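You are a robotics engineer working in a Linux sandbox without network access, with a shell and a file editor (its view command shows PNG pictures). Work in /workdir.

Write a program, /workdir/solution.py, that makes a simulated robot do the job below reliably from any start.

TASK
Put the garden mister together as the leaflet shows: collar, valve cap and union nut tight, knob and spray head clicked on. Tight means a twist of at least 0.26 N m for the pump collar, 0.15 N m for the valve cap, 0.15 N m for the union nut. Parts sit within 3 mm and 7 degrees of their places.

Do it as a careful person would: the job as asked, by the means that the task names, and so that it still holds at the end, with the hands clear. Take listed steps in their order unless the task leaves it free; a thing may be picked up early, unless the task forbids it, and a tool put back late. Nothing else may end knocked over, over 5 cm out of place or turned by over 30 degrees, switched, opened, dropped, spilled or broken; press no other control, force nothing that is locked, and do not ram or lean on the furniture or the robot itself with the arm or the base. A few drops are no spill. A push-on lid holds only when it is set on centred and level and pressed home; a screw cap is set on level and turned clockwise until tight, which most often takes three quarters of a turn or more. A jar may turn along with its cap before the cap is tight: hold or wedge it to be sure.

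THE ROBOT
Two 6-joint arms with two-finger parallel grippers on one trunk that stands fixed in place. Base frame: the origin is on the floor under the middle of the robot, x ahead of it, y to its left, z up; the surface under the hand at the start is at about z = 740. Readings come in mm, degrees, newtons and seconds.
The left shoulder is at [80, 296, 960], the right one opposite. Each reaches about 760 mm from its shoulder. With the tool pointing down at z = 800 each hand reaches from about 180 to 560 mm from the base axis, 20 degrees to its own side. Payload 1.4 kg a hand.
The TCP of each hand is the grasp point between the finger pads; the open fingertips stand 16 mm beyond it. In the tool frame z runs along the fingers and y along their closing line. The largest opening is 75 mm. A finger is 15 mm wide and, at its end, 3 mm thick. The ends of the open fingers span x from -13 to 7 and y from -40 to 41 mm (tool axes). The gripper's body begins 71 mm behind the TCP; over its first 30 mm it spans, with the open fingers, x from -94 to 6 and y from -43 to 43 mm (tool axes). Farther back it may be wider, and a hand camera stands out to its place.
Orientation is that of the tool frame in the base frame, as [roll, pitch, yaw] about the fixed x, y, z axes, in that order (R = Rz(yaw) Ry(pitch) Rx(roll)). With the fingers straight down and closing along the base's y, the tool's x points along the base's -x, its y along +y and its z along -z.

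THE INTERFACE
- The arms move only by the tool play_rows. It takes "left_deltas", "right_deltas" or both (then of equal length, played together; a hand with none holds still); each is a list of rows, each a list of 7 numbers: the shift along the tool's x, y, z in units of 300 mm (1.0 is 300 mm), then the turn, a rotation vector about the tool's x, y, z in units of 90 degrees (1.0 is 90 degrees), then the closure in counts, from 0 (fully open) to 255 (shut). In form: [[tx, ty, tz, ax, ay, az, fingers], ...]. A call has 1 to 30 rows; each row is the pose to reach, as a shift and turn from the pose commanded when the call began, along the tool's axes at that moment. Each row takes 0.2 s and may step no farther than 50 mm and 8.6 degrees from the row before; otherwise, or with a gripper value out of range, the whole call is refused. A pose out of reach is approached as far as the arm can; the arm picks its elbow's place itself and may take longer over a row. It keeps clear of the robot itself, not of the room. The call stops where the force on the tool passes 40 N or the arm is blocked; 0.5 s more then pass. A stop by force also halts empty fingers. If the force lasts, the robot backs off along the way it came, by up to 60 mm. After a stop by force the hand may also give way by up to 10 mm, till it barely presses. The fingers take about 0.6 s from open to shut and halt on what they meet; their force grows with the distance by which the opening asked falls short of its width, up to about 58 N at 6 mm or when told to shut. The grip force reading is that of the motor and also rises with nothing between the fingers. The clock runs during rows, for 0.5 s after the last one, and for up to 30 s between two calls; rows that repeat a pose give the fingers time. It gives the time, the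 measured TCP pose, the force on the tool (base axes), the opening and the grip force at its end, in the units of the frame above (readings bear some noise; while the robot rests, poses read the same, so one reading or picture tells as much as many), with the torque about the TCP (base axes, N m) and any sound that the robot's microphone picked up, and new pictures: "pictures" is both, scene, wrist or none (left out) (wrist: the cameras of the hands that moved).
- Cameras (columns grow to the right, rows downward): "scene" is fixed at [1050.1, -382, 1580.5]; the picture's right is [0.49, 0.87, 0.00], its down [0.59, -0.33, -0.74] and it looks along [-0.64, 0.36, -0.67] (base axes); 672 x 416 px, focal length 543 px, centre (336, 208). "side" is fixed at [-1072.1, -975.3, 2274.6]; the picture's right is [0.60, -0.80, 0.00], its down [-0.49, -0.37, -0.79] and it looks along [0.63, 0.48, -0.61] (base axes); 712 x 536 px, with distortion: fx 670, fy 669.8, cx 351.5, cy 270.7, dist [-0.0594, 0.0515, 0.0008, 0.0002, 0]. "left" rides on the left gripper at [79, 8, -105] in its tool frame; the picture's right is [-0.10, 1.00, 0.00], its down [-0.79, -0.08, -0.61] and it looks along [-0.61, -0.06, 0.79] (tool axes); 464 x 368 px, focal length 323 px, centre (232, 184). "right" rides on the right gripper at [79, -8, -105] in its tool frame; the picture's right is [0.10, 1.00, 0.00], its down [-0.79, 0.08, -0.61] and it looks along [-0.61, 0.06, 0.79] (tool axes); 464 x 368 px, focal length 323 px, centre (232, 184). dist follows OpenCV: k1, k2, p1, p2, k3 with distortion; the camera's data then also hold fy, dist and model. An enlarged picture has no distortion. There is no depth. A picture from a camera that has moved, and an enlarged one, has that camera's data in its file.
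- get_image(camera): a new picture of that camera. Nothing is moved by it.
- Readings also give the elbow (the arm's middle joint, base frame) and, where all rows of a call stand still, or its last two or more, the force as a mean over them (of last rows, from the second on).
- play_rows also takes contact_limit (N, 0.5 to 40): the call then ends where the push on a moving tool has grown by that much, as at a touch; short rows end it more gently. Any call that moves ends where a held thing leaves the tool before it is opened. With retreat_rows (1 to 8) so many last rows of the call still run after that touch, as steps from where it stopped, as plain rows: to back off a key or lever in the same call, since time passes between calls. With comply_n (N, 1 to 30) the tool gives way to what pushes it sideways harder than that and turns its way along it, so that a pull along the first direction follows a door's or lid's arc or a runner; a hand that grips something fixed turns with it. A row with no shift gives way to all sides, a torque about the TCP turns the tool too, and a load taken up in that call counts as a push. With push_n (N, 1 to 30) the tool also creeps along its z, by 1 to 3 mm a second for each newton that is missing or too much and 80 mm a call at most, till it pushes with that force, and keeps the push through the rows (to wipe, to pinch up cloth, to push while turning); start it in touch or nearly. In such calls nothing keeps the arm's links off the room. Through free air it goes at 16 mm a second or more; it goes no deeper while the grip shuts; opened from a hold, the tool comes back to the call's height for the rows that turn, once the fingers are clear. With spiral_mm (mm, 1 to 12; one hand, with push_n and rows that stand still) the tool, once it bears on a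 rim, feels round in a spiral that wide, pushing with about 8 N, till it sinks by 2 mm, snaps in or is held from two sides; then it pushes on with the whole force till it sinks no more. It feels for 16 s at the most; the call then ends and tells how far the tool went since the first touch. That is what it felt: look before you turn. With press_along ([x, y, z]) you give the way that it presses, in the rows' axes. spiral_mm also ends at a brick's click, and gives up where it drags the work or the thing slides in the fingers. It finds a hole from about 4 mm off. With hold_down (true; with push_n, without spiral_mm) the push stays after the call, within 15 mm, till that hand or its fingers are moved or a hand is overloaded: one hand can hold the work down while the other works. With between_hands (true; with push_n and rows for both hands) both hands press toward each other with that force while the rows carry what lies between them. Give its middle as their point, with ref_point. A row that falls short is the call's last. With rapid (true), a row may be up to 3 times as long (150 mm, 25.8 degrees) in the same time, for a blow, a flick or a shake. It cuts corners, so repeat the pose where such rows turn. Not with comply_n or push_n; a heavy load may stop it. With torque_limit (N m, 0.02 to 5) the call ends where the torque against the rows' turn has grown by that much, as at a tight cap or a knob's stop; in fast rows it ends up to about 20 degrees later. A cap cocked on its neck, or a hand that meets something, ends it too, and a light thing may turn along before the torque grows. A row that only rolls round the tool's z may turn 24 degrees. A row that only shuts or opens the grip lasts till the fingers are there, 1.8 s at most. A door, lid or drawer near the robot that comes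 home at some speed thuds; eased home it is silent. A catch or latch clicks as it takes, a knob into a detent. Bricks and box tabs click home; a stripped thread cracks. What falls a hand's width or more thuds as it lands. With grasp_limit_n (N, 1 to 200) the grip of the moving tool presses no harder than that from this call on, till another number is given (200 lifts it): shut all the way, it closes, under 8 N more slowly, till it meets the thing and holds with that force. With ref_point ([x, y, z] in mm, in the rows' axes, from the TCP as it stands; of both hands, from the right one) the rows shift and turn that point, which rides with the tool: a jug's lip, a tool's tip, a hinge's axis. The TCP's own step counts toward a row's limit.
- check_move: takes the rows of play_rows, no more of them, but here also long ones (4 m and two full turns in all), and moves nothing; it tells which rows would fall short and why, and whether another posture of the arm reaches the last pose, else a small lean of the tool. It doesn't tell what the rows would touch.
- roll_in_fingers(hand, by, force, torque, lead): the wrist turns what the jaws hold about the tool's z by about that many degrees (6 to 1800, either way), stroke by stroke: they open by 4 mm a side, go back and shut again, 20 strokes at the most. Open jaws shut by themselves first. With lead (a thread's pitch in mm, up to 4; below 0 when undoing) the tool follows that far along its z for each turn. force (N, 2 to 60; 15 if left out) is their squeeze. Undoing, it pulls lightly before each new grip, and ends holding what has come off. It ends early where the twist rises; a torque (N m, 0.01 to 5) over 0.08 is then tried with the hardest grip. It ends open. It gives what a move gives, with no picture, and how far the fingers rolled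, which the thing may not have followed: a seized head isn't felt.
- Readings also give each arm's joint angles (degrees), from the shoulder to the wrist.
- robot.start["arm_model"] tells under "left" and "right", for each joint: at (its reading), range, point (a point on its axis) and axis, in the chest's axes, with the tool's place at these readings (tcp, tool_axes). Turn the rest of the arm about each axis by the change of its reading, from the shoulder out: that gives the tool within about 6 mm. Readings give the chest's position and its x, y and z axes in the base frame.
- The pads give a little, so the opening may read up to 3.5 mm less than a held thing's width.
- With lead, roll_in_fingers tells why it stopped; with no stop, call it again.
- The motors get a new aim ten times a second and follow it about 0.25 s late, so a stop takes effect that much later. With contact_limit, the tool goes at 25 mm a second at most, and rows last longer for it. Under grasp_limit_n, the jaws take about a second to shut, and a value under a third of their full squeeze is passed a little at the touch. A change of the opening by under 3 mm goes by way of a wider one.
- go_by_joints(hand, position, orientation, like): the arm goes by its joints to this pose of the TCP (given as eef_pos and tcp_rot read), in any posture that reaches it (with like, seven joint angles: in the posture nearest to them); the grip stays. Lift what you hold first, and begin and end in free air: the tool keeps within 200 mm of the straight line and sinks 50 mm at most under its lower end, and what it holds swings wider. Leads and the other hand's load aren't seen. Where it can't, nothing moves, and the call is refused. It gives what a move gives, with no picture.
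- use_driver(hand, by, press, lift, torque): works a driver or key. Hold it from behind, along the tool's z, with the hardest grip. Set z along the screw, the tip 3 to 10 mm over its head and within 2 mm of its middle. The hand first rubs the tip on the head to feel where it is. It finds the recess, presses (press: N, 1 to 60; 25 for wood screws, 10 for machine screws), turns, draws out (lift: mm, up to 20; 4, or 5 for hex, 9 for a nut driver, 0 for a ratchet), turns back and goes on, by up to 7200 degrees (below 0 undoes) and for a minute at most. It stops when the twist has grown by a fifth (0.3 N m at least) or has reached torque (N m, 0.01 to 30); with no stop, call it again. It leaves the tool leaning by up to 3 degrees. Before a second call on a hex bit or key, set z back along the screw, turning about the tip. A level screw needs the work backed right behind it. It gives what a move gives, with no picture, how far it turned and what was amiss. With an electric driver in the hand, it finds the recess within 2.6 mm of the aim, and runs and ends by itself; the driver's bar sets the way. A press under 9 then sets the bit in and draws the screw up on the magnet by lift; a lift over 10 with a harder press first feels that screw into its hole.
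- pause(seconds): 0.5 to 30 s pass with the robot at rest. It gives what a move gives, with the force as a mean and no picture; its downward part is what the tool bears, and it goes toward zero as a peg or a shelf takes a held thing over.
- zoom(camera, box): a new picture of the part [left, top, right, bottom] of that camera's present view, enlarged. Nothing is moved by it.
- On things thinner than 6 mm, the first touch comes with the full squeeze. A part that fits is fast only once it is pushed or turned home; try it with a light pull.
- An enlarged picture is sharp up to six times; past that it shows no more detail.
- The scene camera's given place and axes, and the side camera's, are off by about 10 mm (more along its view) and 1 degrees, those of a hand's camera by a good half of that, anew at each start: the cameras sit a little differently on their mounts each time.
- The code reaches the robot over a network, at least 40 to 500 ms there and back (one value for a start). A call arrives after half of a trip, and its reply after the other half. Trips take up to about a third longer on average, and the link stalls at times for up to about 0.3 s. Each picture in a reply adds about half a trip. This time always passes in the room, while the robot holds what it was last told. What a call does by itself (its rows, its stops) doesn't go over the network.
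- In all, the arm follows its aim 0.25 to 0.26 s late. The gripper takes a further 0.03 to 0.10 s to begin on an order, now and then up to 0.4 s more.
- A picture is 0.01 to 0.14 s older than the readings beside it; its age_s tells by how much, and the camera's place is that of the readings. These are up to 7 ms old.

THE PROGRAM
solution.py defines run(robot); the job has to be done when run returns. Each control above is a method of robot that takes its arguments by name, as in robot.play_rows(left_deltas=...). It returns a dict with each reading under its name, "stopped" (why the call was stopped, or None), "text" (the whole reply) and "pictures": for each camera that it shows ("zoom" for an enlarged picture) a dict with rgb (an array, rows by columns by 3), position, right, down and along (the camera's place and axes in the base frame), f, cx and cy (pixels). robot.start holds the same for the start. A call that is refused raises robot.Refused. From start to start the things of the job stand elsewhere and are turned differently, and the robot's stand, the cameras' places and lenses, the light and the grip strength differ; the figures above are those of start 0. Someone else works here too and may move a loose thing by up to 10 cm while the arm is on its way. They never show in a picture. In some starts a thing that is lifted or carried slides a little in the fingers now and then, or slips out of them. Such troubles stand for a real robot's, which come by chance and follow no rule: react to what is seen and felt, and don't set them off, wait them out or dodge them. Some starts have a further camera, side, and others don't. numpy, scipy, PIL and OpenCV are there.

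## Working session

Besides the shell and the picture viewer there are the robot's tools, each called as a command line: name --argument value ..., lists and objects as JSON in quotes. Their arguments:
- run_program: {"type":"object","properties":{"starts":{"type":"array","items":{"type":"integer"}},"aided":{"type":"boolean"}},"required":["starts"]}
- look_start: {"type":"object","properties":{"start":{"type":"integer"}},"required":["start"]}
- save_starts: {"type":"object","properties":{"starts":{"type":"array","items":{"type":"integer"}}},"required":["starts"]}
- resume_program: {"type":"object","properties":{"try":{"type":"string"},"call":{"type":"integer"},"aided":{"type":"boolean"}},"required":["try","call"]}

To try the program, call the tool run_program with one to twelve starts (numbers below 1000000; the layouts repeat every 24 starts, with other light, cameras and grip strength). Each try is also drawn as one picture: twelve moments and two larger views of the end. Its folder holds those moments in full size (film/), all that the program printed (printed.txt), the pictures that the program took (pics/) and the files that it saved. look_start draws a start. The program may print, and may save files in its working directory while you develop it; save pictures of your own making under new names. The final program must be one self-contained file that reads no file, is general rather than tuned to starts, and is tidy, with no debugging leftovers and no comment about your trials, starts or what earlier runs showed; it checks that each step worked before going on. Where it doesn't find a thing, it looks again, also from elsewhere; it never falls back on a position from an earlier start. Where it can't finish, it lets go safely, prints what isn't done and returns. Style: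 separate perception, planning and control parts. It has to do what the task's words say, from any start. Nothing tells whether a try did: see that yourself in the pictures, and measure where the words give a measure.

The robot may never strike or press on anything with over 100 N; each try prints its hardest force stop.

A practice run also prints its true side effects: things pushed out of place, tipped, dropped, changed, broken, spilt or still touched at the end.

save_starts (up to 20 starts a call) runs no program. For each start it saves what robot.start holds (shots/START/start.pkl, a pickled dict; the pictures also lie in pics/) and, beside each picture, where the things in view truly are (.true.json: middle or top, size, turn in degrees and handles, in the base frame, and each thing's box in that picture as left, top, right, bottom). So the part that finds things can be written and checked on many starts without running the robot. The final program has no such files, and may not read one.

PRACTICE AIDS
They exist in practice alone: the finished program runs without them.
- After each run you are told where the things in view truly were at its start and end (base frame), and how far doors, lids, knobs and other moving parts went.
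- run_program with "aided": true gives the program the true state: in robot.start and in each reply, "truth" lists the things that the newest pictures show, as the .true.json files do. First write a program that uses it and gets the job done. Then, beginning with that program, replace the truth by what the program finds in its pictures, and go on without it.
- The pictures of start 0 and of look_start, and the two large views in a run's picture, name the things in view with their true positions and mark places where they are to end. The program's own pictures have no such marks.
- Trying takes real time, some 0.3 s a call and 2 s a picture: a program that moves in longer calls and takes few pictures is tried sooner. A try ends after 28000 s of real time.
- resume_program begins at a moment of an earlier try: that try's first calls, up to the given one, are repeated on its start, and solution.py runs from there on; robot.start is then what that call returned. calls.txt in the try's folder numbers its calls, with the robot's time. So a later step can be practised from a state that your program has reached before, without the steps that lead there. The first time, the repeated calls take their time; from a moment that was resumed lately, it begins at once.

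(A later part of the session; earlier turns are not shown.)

```bash
cd /workdir; ls -la src dev tmp | head -120; wc -l src/*.py; cat build.sh
```

```text
dev:
total 132
drwxr-xr-x  2 agent agent 4096 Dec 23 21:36 .
drwxr-xr-x 10 agent agent 4096 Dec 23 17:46 ..
-rw-r--r--  1 agent agent 4159 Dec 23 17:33 ba.py
-rw-r--r--  1 agent agent 4376 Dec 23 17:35 ba2.py
-rw-r--r--  1 agent agent 3944 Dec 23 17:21 base.py
-rw-r--r--  1 agent agent  743 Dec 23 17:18 e1.py
-rw-r--r--  1 agent agent 1615 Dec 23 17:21 e2.py
-rw-r--r--  1 agent agent 2504 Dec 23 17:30 e3.py
-rw-r--r--  1 agent agent  847 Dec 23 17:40 e4.py
-rw-r--r--  1 agent agent 1962 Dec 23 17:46 e5.py
-rw-r--r--  1 agent agent 1620 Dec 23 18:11 e6.py
-rw-r--r--  1 agent agent 2164 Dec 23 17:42 fing.py
-rw-r--r--  1 agent agent 5020 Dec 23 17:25 fit.py
-rw-r--r--  1 agent agent 6458 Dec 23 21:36 h.py
-rw-r--r--  1 agent agent 2668 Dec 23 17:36 kfit.py
-rw-r--r--  1 agent agent 2823 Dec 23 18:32 off.py
-rw-r--r--  1 agent agent 1037 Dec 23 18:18 off2.py
-rw-r--r--  1 agent agent 2500 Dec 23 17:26 shapefit.py
-rw-r--r--  1 agent agent 5283 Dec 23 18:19 shapes.py
-rw-r--r--  1 agent agent 1497 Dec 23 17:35 shapes0.py
-rw-r--r--  1 agent agent 1349 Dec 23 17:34 t.py
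-rw-r--r--  1 agent agent 2906 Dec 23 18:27 tankfit.py
-rw-r--r--  1 agent agent  770 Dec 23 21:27 x1.py
-rw-r--r--  1 agent agent 1332 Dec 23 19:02 x2.py
-rw-r--r--  1 agent agent  450 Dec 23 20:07 x3.py
-rw-r--r--  1 agent agent 1593 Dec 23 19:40 x4.py
-rw-r--r--  1 agent agent 1551 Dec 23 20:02 x5.py
-rw-r--r--  1 agent agent  509 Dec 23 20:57 x6.py

src:
total 148
drwxr-xr-x  2 agent agent  4096 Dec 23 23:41 .
drwxr-xr-x 10 agent agent  4096 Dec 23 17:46 ..
-rw-r--r--  1 agent agent  3462 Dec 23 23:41 a_geometry.py
-rw-r--r--  1 agent agent 12606 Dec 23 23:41 b_parts.py
-rw-r--r--  1 agent agent  6423 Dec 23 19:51 c_arm.py
-rw-r--r--  1 agent agent 11416 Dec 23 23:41 d_vision.py
-rw-r--r--  1 agent agent  9029 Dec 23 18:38 e_detect.py
-rw-r--r--  1 agent agent 13764 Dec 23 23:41 f_scene.py
-rw-r--r--  1 agent agent  6680 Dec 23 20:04 g_room.py
-rw-r--r--  1 agent agent  6742 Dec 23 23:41 h_grasp.py
-rw-r--r--  1 agent agent  8503 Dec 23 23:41 i_carry.py
-rw-r--r--  1 agent agent  9093 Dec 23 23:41 k_control.py
-rw-r--r--  1 agent agent  8601 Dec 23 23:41 l_look.py
-rw-r--r--  1 agent agent  7023 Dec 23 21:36 m_skills.py
-rw-r--r--  1 agent agent  5260 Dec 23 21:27 n_screw.py
-rw-r--r--  1 agent agent  1188 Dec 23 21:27 p_job.py

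tmp:
total 7760
drwxr-xr-x  2 agent agent    4096 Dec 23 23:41 .
drwxr-xr-x 10 agent agent    4096 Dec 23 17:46 ..
-rw-r--r--  1 agent agent    2842 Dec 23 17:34 S1.pkl
-rw-r--r--  1 agent agent     765 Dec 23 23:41 a.out
-rw-r--r--  1 agent agent     493 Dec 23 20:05 a.txt
-rw-r--r--  1 agent agent    8736 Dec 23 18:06 arms009.pkl
-rw-r--r--  1 agent agent    9159 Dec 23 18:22 arms010.pkl
-rw-r--r--  1 agent agent     765 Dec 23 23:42 b.out
-rw-r--r--  1 agent agent     515 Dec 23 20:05 b.txt
-rw-r--r--  1 agent agent  325768 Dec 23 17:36 ba.pkl
-rw-r--r--  1 agent agent     584 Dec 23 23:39 ck.py
-rw-r--r--  1 agent agent     485 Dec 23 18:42 err0.pkl
-rw-r--r--  1 agent agent     485 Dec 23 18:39 err1.pkl
-rw-r--r--  1 agent agent     485 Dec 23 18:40 err10.pkl
-rw-r--r--  1 agent agent     485 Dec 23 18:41 err11.pkl
-rw-r--r--  1 agent agent     485 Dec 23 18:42 err2.pkl
-rw-r--r--  1 agent agent     485 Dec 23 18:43 err3.pkl
-rw-r--r--  1 agent agent     485 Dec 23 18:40 err4.pkl
-rw-r--r--  1 agent agent     485 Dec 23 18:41 err5.pkl
-rw-r--r--  1 agent agent     485 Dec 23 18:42 err6.pkl
-rw-r--r--  1 agent agent     485 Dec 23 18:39 err7.pkl
-rw-r--r--  1 agent agent     485 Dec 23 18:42 err8.pkl
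-rw-r--r--  1 agent agent     485 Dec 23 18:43 err9.pkl
-rw-r--r--  1 agent agent    2019 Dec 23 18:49 furn0.pkl
-rw-r--r--  1 agent agent    2019 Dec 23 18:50 furn1.pkl
-rw-r--r--  1 agent agent    2019 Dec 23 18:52 furn10.pkl
-rw-r--r--  1 agent agent    2019 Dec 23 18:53 furn11.pkl
-rw-r--r--  1 agent agent    2019 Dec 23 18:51 furn2.pkl
-rw-r--r--  1 agent agent    2019 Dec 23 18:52 furn3.pkl
-rw-r--r--  1 agent agent    2019 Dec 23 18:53 furn4.pkl
-rw-r--r--  1 agent agent    2019 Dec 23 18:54 furn5.pkl
-rw-r--r--  1 agent agent    2019 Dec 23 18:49 furn6.pkl
-rw-r--r--  1 agent agent    2019 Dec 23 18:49 furn7.pkl
-rw-r--r--  1 agent agent    2019 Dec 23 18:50 furn8.pkl
-rw-r--r--  1 agent agent    2019 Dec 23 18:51 furn9.pkl
-rw-r--r--  1 agent agent 2092093 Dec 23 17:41 m.png
-rw-r--r--  1 agent agent     858 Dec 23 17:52 m.py
-rw-r--r--  1 agent agent 3382695 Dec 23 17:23 m2.png
-rw-r--r--  1 agent agent     660 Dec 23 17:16 mont.py
-rw-r--r--  1 agent agent    4636 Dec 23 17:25 poses5.pkl
-rw-r--r--  1 agent agent  122772 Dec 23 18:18 r10.pkl
-rwxr-xr-x  1 agent agent     263 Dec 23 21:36 s.sh
-rw-r--r--  1 agent agent     400 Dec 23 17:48 sv.py
-rw-r--r--  1 agent agent     887 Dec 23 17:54 t1.py
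-rw-r--r--  1 agent agent     736 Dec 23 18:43 t10.py
-rw-r--r--  1 agent agent    1312 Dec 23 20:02 t11.py
-rw-r--r--  1 agent agent     589 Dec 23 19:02 t12.py
-rw-r--r--  1 agent agent     729 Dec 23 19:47 t13.py
-rw-r--r--  1 agent agent     653 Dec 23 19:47 t14.py
-rw-r--r--  1 agent agent     917 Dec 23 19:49 t15.py
-rw-r--r--  1 agent agent     586 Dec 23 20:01 t16.py
-rw-r--r--  1 agent agent     904 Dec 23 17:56 t2.py
-rw-r--r--  1 agent agent     388 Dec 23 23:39 t20.py
-rw-r--r--  1 agent agent     394 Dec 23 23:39 t21.py
-rw-r--r--  1 agent agent     805 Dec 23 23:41 t22.py
-rw-r--r--  1 agent agent     985 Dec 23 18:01 t3.py
-rw-r--r--  1 agent agent    1561 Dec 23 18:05 t4.py
-rw-r--r--  1 agent agent    2606 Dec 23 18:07 t5.py
-rw-r--r--  1 agent agent    1420 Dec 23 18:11 t6.py
-rw-r--r--  1 agent agent    1317 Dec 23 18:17 t7.py
-rw-r--r--  1 agent agent     529 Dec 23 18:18 t8.py
-rw-r--r--  1 agent agent    1005 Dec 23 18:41 t9.py
-rw-r--r--  1 agent agent  631014 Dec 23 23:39 v.png
-rw-r--r--  1 agent agent 1123125 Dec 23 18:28 v2.png
   119 src/a_geometry.py
   253 src/b_parts.py
   143 src/c_arm.py
   241 src/d_vision.py
   161 src/e_detect.py
   269 src/f_scene.py
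   129 src/g_room.py
   134 src/h_grasp.py
   165 src/i_carry.py
   174 src/k_control.py
   162 src/l_look.py
   134 src/m_skills.py
   115 src/n_screw.py
    29 src/p_job.py
  2228 total
#!/bin/bash
# usage: build.sh [dev files appended]
cd /workdir; cat src/*.py > lib.py; cat lib.py "$@" > solution.py; python3 -m py_compile solution.py
```

```bash
cd /workdir; cat src/a_geometry.py src/b_parts.py src/c_arm.py
```

```text
"""Assembles the garden mister with two arms and their hand cameras.

Lengths are in mm and angles in radians unless a name says otherwise. A pose is a 4 x 4 matrix.
The file runs from models (parts, arms) over perception and planning to control and the job itself.
"""
from dataclasses import dataclass, field, replace
from functools import cached_property, lru_cache

import cv2
import numpy as np
from scipy.linalg import block_diag
from scipy.spatial import ConvexHull, cKDTree
from scipy.spatial.transform import Rotation

# ======================================================================================
# Geometry
# ======================================================================================

DEG = np.pi / 180
UP = np.array([0.0, 0.0, 1.0])
HANDS = ("left", "right")
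TABLE_Z = 740.0
TRAY_Z = 744.0


class Trouble(Exception):
    """A step did not work out."""


def unit(v):
    return v / np.linalg.norm(v, axis=-1, keepdims=True)


def wrap(angle):
    return (angle + np.pi) % (2 * np.pi) - np.pi


def bearing(v):
    return np.arctan2(v[..., 1], v[..., 0])


def heading(angle):
    return np.stack([np.cos(angle), np.sin(angle), np.zeros_like(angle)], -1)


def rotation(vector):
    return Rotation.from_rotvec(vector).as_matrix()


def rotation_vector(matrix):
    return Rotation.from_matrix(matrix).as_rotvec()


def about(axis, angle):
    """Rotation matrices about coordinate axis 0, 1 or 2, for any array of angles."""
    angle = np.asarray(angle, float)
    i, j = (axis + 1) % 3, (axis + 2) % 3
    out = np.zeros(angle.shape + (3, 3))
    out[..., axis, axis] = 1
    out[..., i, i] = out[..., j, j] = np.cos(angle)
    out[..., j, i] = np.sin(angle)
    out[..., i, j] = -np.sin(angle)
    return out


def pose(position=(0, 0, 0), rot=np.eye(3)):
    position = np.asarray(position, float)
    out = np.zeros(np.broadcast_shapes(position.shape[:-1], rot.shape[:-2]) + (4, 4))
    out[..., :3, :3], out[..., :3, 3], out[..., 3, 3] = rot, position, 1
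    return out


def invert(T):
    return np.linalg.inv(T)


def apply(T, points):
    """Points (..., n, 3) or one point (3,), carried by the pose or poses T."""
    points = np.asarray(points, float)
    if points.ndim == 1:
        return T[..., :3, :3] @ points + T[..., :3, 3]
    return points @ np.swapaxes(T[..., :3, :3], -1, -2) + T[..., None, :3, 3]


def shifted(T, shift):
    return pose(shift) @ T


def turned(T, vector, centre):
    """T turned by a rotation vector about a point, both in the base frame."""
    R = rotation(vector)
    return pose(centre - R @ centre, R) @ T


def blend(A, B, fractions):
    """Poses on the straight way from A to B."""
    t = np.asarray(fractions, float)[:, None]
    turn = rotation_vector(A[:3, :3].T @ B[:3, :3])
    return pose(A[:3, 3] + t * (B[:3, 3] - A[:3, 3]), A[:3, :3] @ rotation(t * turn))


def distance(A, B):
    """Shift and turn between two poses."""
    return np.linalg.norm(A[:3, 3] - B[:3, 3]), np.linalg.norm(rotation_vector(A[:3, :3].T @ B[:3, :3]))


def box(xs, ys, zs):
    return np.array([(x, y, z) for x in xs for y in ys for z in zs], float)


def thinned(points, cell):
    return points[np.unique(np.round(points / cell), axis=0, return_index=True)[1]]


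def hand_rotation(yaw, tilt):
    """Tool axes with the camera's side facing away from `yaw` and the fingers tilted towards it."""
    return about(2, yaw) @ about(1, -np.asarray(tilt, float)) @ np.diag([-1.0, 1.0, -1.0])


# ======================================================================================
# Models of the parts
# ======================================================================================


class Lathe:
    """A solid of revolution about z, given by its profile of (radius, height), the outside running upwards."""

    def __init__(self, *profile, open_ends=False):
        self.profile = np.array(profile, float)
        closed = np.allclose(self.profile[0], self.profile[-1])
        self.rims = self.profile[1:-1] if open_ends else self.profile[:-1] if closed else self.profile

    def blocks(self, eye, points, margin=0.25):
        """Whether the solid lies between the eye and each point."""
        d = unit(eye - points)
        (x, y, z), (dx, dy, dz) = points.T[:, :, None], d.T[:, :, None]
        (r0, z0), (r1, z1) = self.profile[:-1].T, self.profile[1:].T
        with np.errstate(all="ignore"):
            t = (z0 - z) / dz
            r = np.hypot(x + t * dx, y + t * dy)
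            hit = (z0 == z1) & (t > margin) & ((r - r0) * (r - r1) < 0)
            slope = (r1 - r0) / (z1 - z0)
            r = r0 + slope * (z - z0)
            a, b = dx ** 2 + dy ** 2 - (slope * dz) ** 2, x * dx + y * dy - r * slope * dz
            root = np.sqrt(b * b - a * (x ** 2 + y ** 2 - r ** 2))
            for t in ((-b - root) / a, (-b + root) / a):
                hit |= (root > margin * abs(a)) & (t > margin) & ((z + t * dz - z0) * (z + t * dz - z1) <= 0)
        return hit.any(1)

    def edges(self, eye, step):
        """Points and tangents along the rims and the contour lines."""
        found = []
        for r, z in self.rims[self.rims[:, 0] > 0.5]:
            count = int(np.clip(2 * np.pi * r / step, 10, 90))
            angle = bearing(eye) + (np.arange(count) + 0.5) * 2 * np.pi / count
            found.append((r * heading(angle) + z * UP, heading(angle + np.pi / 2)))
        for (r0, z0), (r1, z1) in zip(self.profile[:-1], self.profile[1:]):
            if z1 - z0 > 2.4:
                cosine = (r0 - (r1 - r0) * (z0 - eye[2]) / (z1 - z0)) / (np.hypot(*eye[:2]) + 1e-6)
                for side in (-1, 1) if abs(cosine) < 1 else ():
                    out = heading(bearing(eye) + side * np.arccos(cosine))
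                    found += Wire([r0 * out + z0 * UP, r1 * out + z1 * UP]).edges(eye, step)
        return found

    def surface(self, step):
        rings = [a + t * (b - a) for a, b in zip(self.profile[:-1], self.profile[1:])
                 for t in np.arange(0, 1, min(1, step / np.linalg.norm(b - a)))]
        return np.concatenate([r * heading(np.arange(0, 2 * np.pi, step / max(r, 4))) + z * UP for r, z in rings])


class Wire:
    """A line through corner points that shows as an edge and hides nothing."""

    def __init__(self, corners):
        self.corners = np.array(corners, float)

    def blocks(self, eye, points):
        return np.zeros(len(points), bool)

    def edges(self, eye, step):
        found = []
        for a, b in zip(self.corners[:-1], self.corners[1:]):
            count = int(np.clip(np.linalg.norm(b - a) / step, 1, 45))
            found.append((a + (np.arange(count)[:, None] + 0.5) / count * (b - a), np.tile(unit(b - a), (count, 1))))
        return found


class Block:
    """The convex hull of some points, which hides things but shows no edges."""

    def __init__(self, corners, margin=0.0):
        hull = ConvexHull(corners)
        self.planes = np.unique(hull.equations.round(5), axis=0) - [0, 0, 0, margin]
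        self.triangles = hull.points[hull.simplices]

    def blocks(self, eye, points):
        start = points @ self.planes[:, :3].T + self.planes[:, 3]
        rate = (eye - points) @ self.planes[:, :3].T + 1e-9
        enter = np.where(rate < 0, -start / rate, 0).max(1)
        return enter < np.where(rate > 0, -start / rate, 1).min(1)

    def edges(self, eye, step):
        return []

    def surface(self, step):
        u, v = np.meshgrid(*[np.linspace(0, 1, int(np.ptp(self.triangles, axis=1).max() / step) + 2)] * 2)
        return (np.stack([1 - u, u * v, u * (1 - v)], -1).reshape(-1, 3) @ self.triangles).reshape(-1, 3)


@dataclass
class Body:
    """Shapes, each with its pose in the body, at a pose in the base frame."""

    pieces: list
    pose: np.ndarray

    def blocks(self, eye, points):
        hit = np.zeros(len(points), bool)
        for shape, seat in self.pieces:
            local = invert(self.pose @ seat)
            hit |= shape.blocks(apply(local, eye), apply(local, points))
        return hit

    def about(self, point):
        """The same body with its origin at a point."""
        return Body([(shape, pose(-point) @ self.pose @ seat) for shape, seat in self.pieces], pose(point))

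    def outline(self, eye, step):
        """Points and tangents of the edges that the body itself does not hide from the eye."""
        points, tangents = [], []
        for shape, seat in self.pieces:
            T = self.pose @ seat
            for p, t in shape.edges(apply(invert(T), eye), step):
                points.append(apply(T, p))
                tangents.append(t @ T[:3, :3].T)
        points, tangents = np.concatenate(points), np.concatenate(tangents)
        seen = ~self.blocks(eye, points)
        return points[seen], tangents[seen]


@dataclass(eq=False)
class Kind:
    """What a part looks like. Its origin is on its axis at its foot.

    `colours` are rings (radius, height, colour) on the round main shape. A part that is not round has `extras`,
    further shapes with their poses, and `marks`, coloured points (x, y, z, colour) that tell how it is turned.
    `clarity` is the share of the model's edges that truly show.
    """

    name: str
    shape: Lathe
    colours: list
    extras: list = field(default_factory=list)
    marks: list = field(default_factory=list)
    clarity: float = 1.0

    @property
    def radius(self):
        return self.shape.profile[:, 0].max()

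    @property
    def height(self):
        return self.shape.profile[:, 1].max()

    @property
    def centre(self):
        return (self.shape.profile[:, 1].min() + self.height) / 2 * UP

    @cached_property
    def cloud(self):
        """Points all over the part's surface."""
        points = np.concatenate([apply(seat, shape.surface(5)) for shape, seat in self.body(pose()).pieces])
        return thinned(points, 9 if np.ptp(points[:, 0]) > 150 else 4.5)

    def body(self, T):
        return Body([(self.shape, pose())] + self.extras, T)


def threaded_port(outer, bore, top):
    return Lathe((outer, 117), (outer, TANK_TOP), (outer, top - 0.85), (outer - 0.85, top), (bore + 1.1, top),
                 (bore, top - 1.1), (bore, 110), open_ends=True)


TANK_TOP, VALVE, NECK, OUTLET = 118.0, 67.0, 0.0, -67.0
PORTS = {VALVE: threaded_port(10.9, 6.66, 133.8), NECK: threaded_port(25.8, 20.05, 142), OUTLET: threaded_port(10.9, 4.37, 133.8)}
TANK_HULL = [(sx * x, sy * y, z) for sx in (-1, 1) for sy in (-1, 1) for z, inset in ((0, 0), (106, 0), (TANK_TOP - 0.5, 12))
             for x, y in ((98 - inset, 30), (92 - inset, 50 - inset), (70, 58 - inset))]
NOZZLE = Lathe((5.95, 10), (5.95, 24), (6.45, 24), (6.45, 30), (2.4, 36), (0, 36), open_ends=True)

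TANK = Kind("tank", PORTS[NECK], [(23, 142, "white"), (25.8, 131, "white")],
            [(PORTS[x], pose([x, 0, 0])) for x in (VALVE, OUTLET)]
            + [(Block(TANK_HULL), pose()), (Block(box((-147, -98), (-8, 8), (18, 103))), pose())],
            [(x, y, TANK_TOP, "white") for x in (-82, -42, 42, 82) for y in (-28, 28)]
            + [(x, 0, z, "green") for x, z in ((-110, 98), (-120, 98), (-130, 96), (-139, 82), (-139, 65))])
PIN = Kind("valve pin", Lathe((0, 0), (6.45, 0), (6.45, 6.4), (2.95, 6.4), (2.95, 36.8), (2, 37.8), (0, 37.8)),
           [(6.45, 3, "red"), (4.7, 6.4, "red"), (2.95, 18, "red"), (2.95, 30, "red")])
SPRING = Kind("valve spring", Lathe((4.65, 0), (5.95, 0), (5.95, 19.3), (4.65, 19.3), (4.65, 0)),
              [(5.95, 5, "steel"), (5.95, 14, "steel"), (5.3, 19.3, "steel")], clarity=0.75)
CAP = Kind("valve cap", Lathe((11.5, 0), (14.55, 0), (14.55, 19.9), (13.5, 21), (3.65, 21), (3.65, 18), (11.5, 18), (11.5, 0)),
           [(14.55, 10, "red"), (7, 21, "red"), (11.5, 21, "red")])
TUBE = Kind("dip tube", Lathe((0, 0), (4.1, 0), (4.1, 108), (9.55, 108), (9.55, 116.1), (4.3, 116.1), (4.3, 110), (0, 110)),
            [(4.1, z, "white") for z in (45, 65, 85)] + [(7.2, 116.1, "white")])
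RISER = Kind("riser pipe", Lathe((0, 0), (3.7, 0), (3.7, 5.5), (9.5, 5.5), (9.5, 8.4), (4.47, 8.4), (4.47, 72.2), (3.28, 73.4),
                                 (0, 73.4)),
             [(7.2, 8.4, "brass")] + [(4.47, z, "brass") for z in (25, 45, 65)])
NUT = Kind("union nut", Lathe((11.5, 0), (14.55, 0), (14.55, 23.85), (13.5, 24.9), (5.1, 24.9), (5.1, 22), (11.5, 22), (11.5, 0)),
           [(14.55, 12, "black"), (8, 24.9, "black"), (11.5, 24.9, "black")])
SEAL = Kind("neck seal", Lathe((18.5, 0), (19.7, 0), (19.7, 3.6), (25.45, 3.6), (25.45, 8.8), (19.6, 8.8), (18.5, 7.7), (18.5, 0)),
            [(22.3, 8.8, "black"), (25.45, 6, "black")], clarity=0.85)
BARREL = Kind("pump barrel", Lathe((0, 0), (18.07, 0), (18.07, 91.5), (25.5, 91.5), (25.5, 99.15), (16.8, 99.15), (15.33, 97.7),
                                   (15.33, 5), (0, 5)),
              [(18.07, 25, "white"), (18.07, 60, "white"), (21, 99.15, "white")])
PLUNGER = Kind("pump plunger", Lathe((0, 0), (13.9, 0), (14.9, 1), (14.9, 12.85), (6, 12.85), (6, 133.5), (4.5, 135), (0, 135)),
               [(10.5, 12.85, "black")] + [(6, z, "white") for z in (40, 80, 120)])
BUSH = Kind("guide bush", Lathe((6.35, 0), (15, 0), (15, 7.2), (20, 7.2), (20, 9.8), (11, 9.8), (11, 22), (10, 23), (6.35, 23),
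                                (6.35, 0)),
            [(15.5, 9.8, "orange"), (11, 16, "orange"), (8.3, 23, "orange")])
COLLAR = Kind("pump collar", Lathe((26.5, 0), (29.75, 0), (29.75, 27.7), (28.05, 29.4), (11.7, 29.4), (11.7, 26.8), (26.5, 26.8),
                                   (26.5, 0)),
              [(29.75, 14, "black"), (16, 29.4, "black"), (24, 29.4, "black")])
HEAD = Kind("spray head", Lathe((4.6, 0), (10.95, 0), (10.95, 26.65), (8, 29.7), (0, 29.7)),
            [(10.95, 8, "green"), (10.95, 20, "green"), (5, 29.7, "green")],
            [(NOZZLE, pose([0, 0, 20.7], about(1, np.pi / 2)))],
            [(x, 0, 20.7, colour) for x, colour in ((16, "green"), (20, "green"), (27, "brass"), (31, "brass"))])
KNOB = Kind("pump knob", Lathe((6.2, 0), (11, 0), (11, 17.55), (19.95, 17.55), (19.95, 26), (16.45, 29.55), (0, 29.55)),
            [(19.95, 22, "green"), (6, 29.55, "green"), (14, 29.55, "green")])
KINDS = (TANK, PIN, SPRING, CAP, TUBE, RISER, NUT, SEAL, BARREL, PLUNGER, BUSH, COLLAR, HEAD, KNOB)


@dataclass(eq=False)
class Step:
    """A line of the leaflet. Heights of a part are those of its foot above the table."""

    kind: Kind
    port: float        # where along the tank it goes
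    seat: float        # its height when home
    low: float         # how near its foot the fingers reach
    width: float       # its width there
    squeeze: float     # N
    gates: tuple       # the heights at which it has to find its way into or over something
    rest: float = 0    # how far above its seat it comes to rest before it is screwed or clicked on
    twist: float = 0   # N m at which it counts as tight, if it is screwed on
    wall: float = 0    # the radius of its wall, if it is so soft that it has to be taken by that

    @property
    def pitch(self):
        """How far a screwed part sinks per radian."""
        return self.rest / THREAD_TURN

    def place(self, above_seat=0.0):
        """Its pose on the tank."""
        return pose([self.port, 0, self.seat + above_seat], about(2, -np.pi / 2))


THREAD_TURN = 915 * DEG  # from resting on the thread to tight
STEPS = (
    Step(PIN, VALVE, 116, 26, 5.9, 20, (133.8,)),
    Step(SPRING, VALVE, 122.6, 11, 11.9, 12, (153.8, 133.8)),
    Step(CAP, VALVE, 125.9, 7, 28.5, 25, (136,), 5.1, 0.15),
    Step(TUBE, OUTLET, 25.8, 109, 19, 25, (133.8,)),
    Step(RISER, OUTLET, 136.6, 45, 8.9, 25, (141.9,)),
    Step(NUT, OUTLET, 125.9, 9, 28.5, 25, (210, 135), 5.1, 0.15),
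    Step(SEAL, NECK, 138.4, 4, 7, 12, (142,), wall=22),
    Step(BARREL, NECK, 55.4, 91, 50, 25, (147.2,)),
    Step(PLUNGER, NECK, 59.5, 108, 12, 25, (154.8,)),
    Step(BUSH, NECK, 147.6, 12.5, 22, 20, (194.5, 154.6)),
    Step(COLLAR, NECK, 131.3, 11, 58.5, 30, (154.8,), 7.8, 0.26),
    Step(HEAD, OUTLET, 197, 12, 22, 40, (210,), 3),
    Step(KNOB, NECK, 179, 18, 40, 40, (194.5,), 3),
)


# ======================================================================================
# Model of the arms and hands
# ======================================================================================

SHOULDER_OFFSET, UPPER_ARM, FOREARM, WRIST_LINK = 20.0, 264.0, 252.24, 74.0
ELBOW_STRAIGHT = 13.8 * DEG
WRIST_IN_TOOL = np.array([-44.02, 0.0, -166.25])
JOINT_LOW = np.array([-100, -70, 26, -86, -75, -114]) * DEG
JOINT_HIGH = np.array([100, 112, 168, 86, 75, 114]) * DEG
JOINT_STIFFNESS = np.array([250, 300, 230, 12, 11, 9]) * 1e3  # N mm / rad
FULL_OPENING = 75.0
PINCH = np.array([1.0, 0.0, 14.0])  # the point of the tool that the axis of a held part runs through

# Edges of a finger that its own camera sees against the background, as (x, distance from the pad, z).
FINGER_EDGES = ([(6.5, 2.72, 16), (6.5, 6.8, -7.5)], [(6.5, 0, 16), (-3.5, 0, 16), (-19, 0, 1.1)])
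# Convex pieces of a finger, in the same terms.
FINGER_PIECES = (
    [(7, 0, 16.3), (7, 3, 16.3), (-4, 0, 16.3), (-4, 3, 16.3), (7, 0, -8), (7, 7.3, -8), (-29, 0, -8), (-29, 7.3, -8)],
    [(7, 0, -8), (7, 7.3, -8), (-29, 0, -8), (-29, 7.3, -8), (7, 0, -46), (7, 26, -46), (-50, 0, -23),
     (-50, 15, -23), (-50, 0, -46), (-50, 26, -46)],
    [(-50, 0, -23), (-50, 15, -23), (-94, 0, -33), (-94, 20, -33), (-50, 0, -46), (-50, 26, -46), (-94, 0, -46),
     (-94, 26, -46)],
    box((-94, 7), (0, 26), (-46, -62)),
)
# Boxes of the rest of the hand: rails, motor and wrist, camera stalk.
HAND_BOXES = (((-94, 7), (-46, 46), (-92, -60)), ((-94, -10), (-34, 34), (-250, -92)), ((-10, 80), (-14, 14), (-128, -112)))
CAMERA_HOUSING = box((-16, 16), (-16, 16), (-32, 1))


def other(hand):
    return HANDS[hand == HANDS[0]]


def outward(hand):
    """The sign of y on that hand's side."""
    return 1.0 if hand == "left" else -1.0


def arm_base(hand):
    return np.array([60.0, 300.0 * outward(hand), 960.0])


def skeleton(hand, q):
    """Shoulder, elbow and the two ends of the wrist link, (..., 4, 3), for joint angles (..., 6)."""
    upper = q[..., 1]
    fore, link = upper + q[..., 2] - ELBOW_STRAIGHT, q[..., 1:4].sum(-1)
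    angles = np.stack([np.full_like(upper, np.pi / 2), upper, fore, link], -1)[..., None]
    directions = np.sin(angles) * heading(q[..., :1]) + np.cos(angles) * UP
    return arm_base(hand) + np.cumsum(directions * [[SHOULDER_OFFSET], [UPPER_ARM], [FOREARM], [WRIST_LINK]], -2)


def forward(hand, q):
    """Tool poses for joint angles (..., 6)."""
    R = about(2, q[..., 0]) @ about(1, q[..., 1:4].sum(-1) - np.pi) @ about(0, q[..., 4]) @ hand_rotation(q[..., 5], 0)
    return pose(skeleton(hand, q)[..., 3, :] - R @ WRIST_IN_TOOL, R)


def inverse(hand, T):
    """Joint angles for tool poses. Out of reach, the elbow comes out straight."""
    wrist = apply(T, WRIST_IN_TOOL) - arm_base(hand)
    swing = bearing(wrist)
    R = about(2, -swing) @ T[..., :3, :3]
    pitch = np.arctan2(R[..., 0, 2], -R[..., 2, 2])
    q5 = np.arcsin(np.clip(R[..., 1, 2], -1, 1))
    rest = about(0, -q5) @ about(1, pitch) @ R
    q6 = np.arctan2(-rest[..., 1, 0], -rest[..., 0, 0])
    out = np.hypot(wrist[..., 0], wrist[..., 1]) - SHOULDER_OFFSET - WRIST_LINK * np.sin(pitch)
    up = wrist[..., 2] + WRIST_LINK * np.cos(pitch)
    bend = np.arccos(np.clip((out ** 2 + up ** 2 - UPPER_ARM ** 2 - FOREARM ** 2) / (2 * UPPER_ARM * FOREARM), -1, 1))
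    upper = np.arctan2(up, out) + np.arctan2(FOREARM * np.sin(bend), UPPER_ARM + FOREARM * np.cos(bend))
    q2, q3 = np.pi / 2 - upper, bend + ELBOW_STRAIGHT
    return np.stack([swing, q2, q3, wrap(np.pi - q2 - q3 - pitch), q5, q6], -1)


def bent(hand, q, force):
    """The aims with which the soft joints, held at q, make the fingers push with a force."""
    pinch = apply(forward(hand, q[..., None, :] + 1e-5 * np.eye(7, 6)), PINCH)
    levers = (pinch[..., :6, :] - pinch[..., 6:, :]) / 1e-5
    return q + (levers * force[..., None, :]).sum(-1) / JOINT_STIFFNESS


def nominal_mount(hand):
    """The hand camera (right, down, along) in the tool frame."""
    s = outward(hand)
    axes = np.array([[-0.098 * s, 0.9952, 0], [-0.7871, -0.0774 * s, -0.612], [-0.6091, -0.06 * s, 0.7908]]).T
    return pose([79.4, 8 * s, -105], Rotation.from_matrix(axes).as_matrix())


def finger_points(points, side, opening):
    points = np.array(points, float)
    points[:, 1] = side * (points[:, 1] + opening / 2)
    return points


def hand_pieces(hand, opening):
    """Corner points of the convex pieces of a hand, in the tool frame, fingers first."""
    pieces = [finger_points(p, side, opening) for p in FINGER_PIECES for side in (-1, 1)]
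    return pieces + [box(*ranges) for ranges in HAND_BOXES] + [apply(nominal_mount(hand), CAMERA_HOUSING)]


class ArmModel:
    """Turns the pose that the motors read into the true one, and back.

    The errors are: six joint zeros, a shift of the base, the seat of the hand (shift, turn) and three sags.
    """

    ERROR_SPREAD = np.r_[np.array([1, 1.2, 1.2, 4, 2, 1.5]) * DEG, 18, 8, 6, [1.5] * 3, [0.4 * DEG] * 3, [0.5 * DEG] * 3]

    USUAL_ERRORS = np.zeros(18)

    def __init__(self, hand):
        self.hand = hand
        self.errors = self.USUAL_ERRORS
        self.mount = nominal_mount(hand)

    @staticmethod
    def _joint_errors(q, errors):
        fore = np.sin(q[..., 1] + q[..., 2] - ELBOW_STRAIGHT)
        loads = np.stack([np.sin(q[..., 1]) + 0.7 * fore - 1, fore - 1, np.sin(q[..., 1:4].sum(-1))], -1)
        return errors[:6] + (errors[15:] * loads) @ np.eye(6)[1:4]

    @staticmethod
    def _seat(errors):
        return pose(errors[9:12], rotation(errors[12:15]))

    def tool(self, q, errors=None):
        """The true tool pose at read joint angles."""
        e = self.errors if errors is None else errors
        return pose(e[6:9]) @ forward(self.hand, q + self._joint_errors(q, e)) @ self._seat(e)

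    def joints(self, T):
        """The joint angles to be read when the tool is truly at T."""
        e = self.errors
        true = inverse(self.hand, pose(-e[6:9]) @ T @ invert(self._seat(e)))
        return true - self._joint_errors(true - e[:6], e)

    def slack(self, T):
        """How far the joints stay from their limits at tool poses T; below zero where out of reach."""
        q = self.joints(T)
        miss = np.linalg.norm(self.tool(q)[..., :3, 3] - T[..., :3, 3], axis=-1)
        return np.where(miss < 0.5, np.minimum(q - JOINT_LOW, JOINT_HIGH - q).min(-1), -1.0)
```

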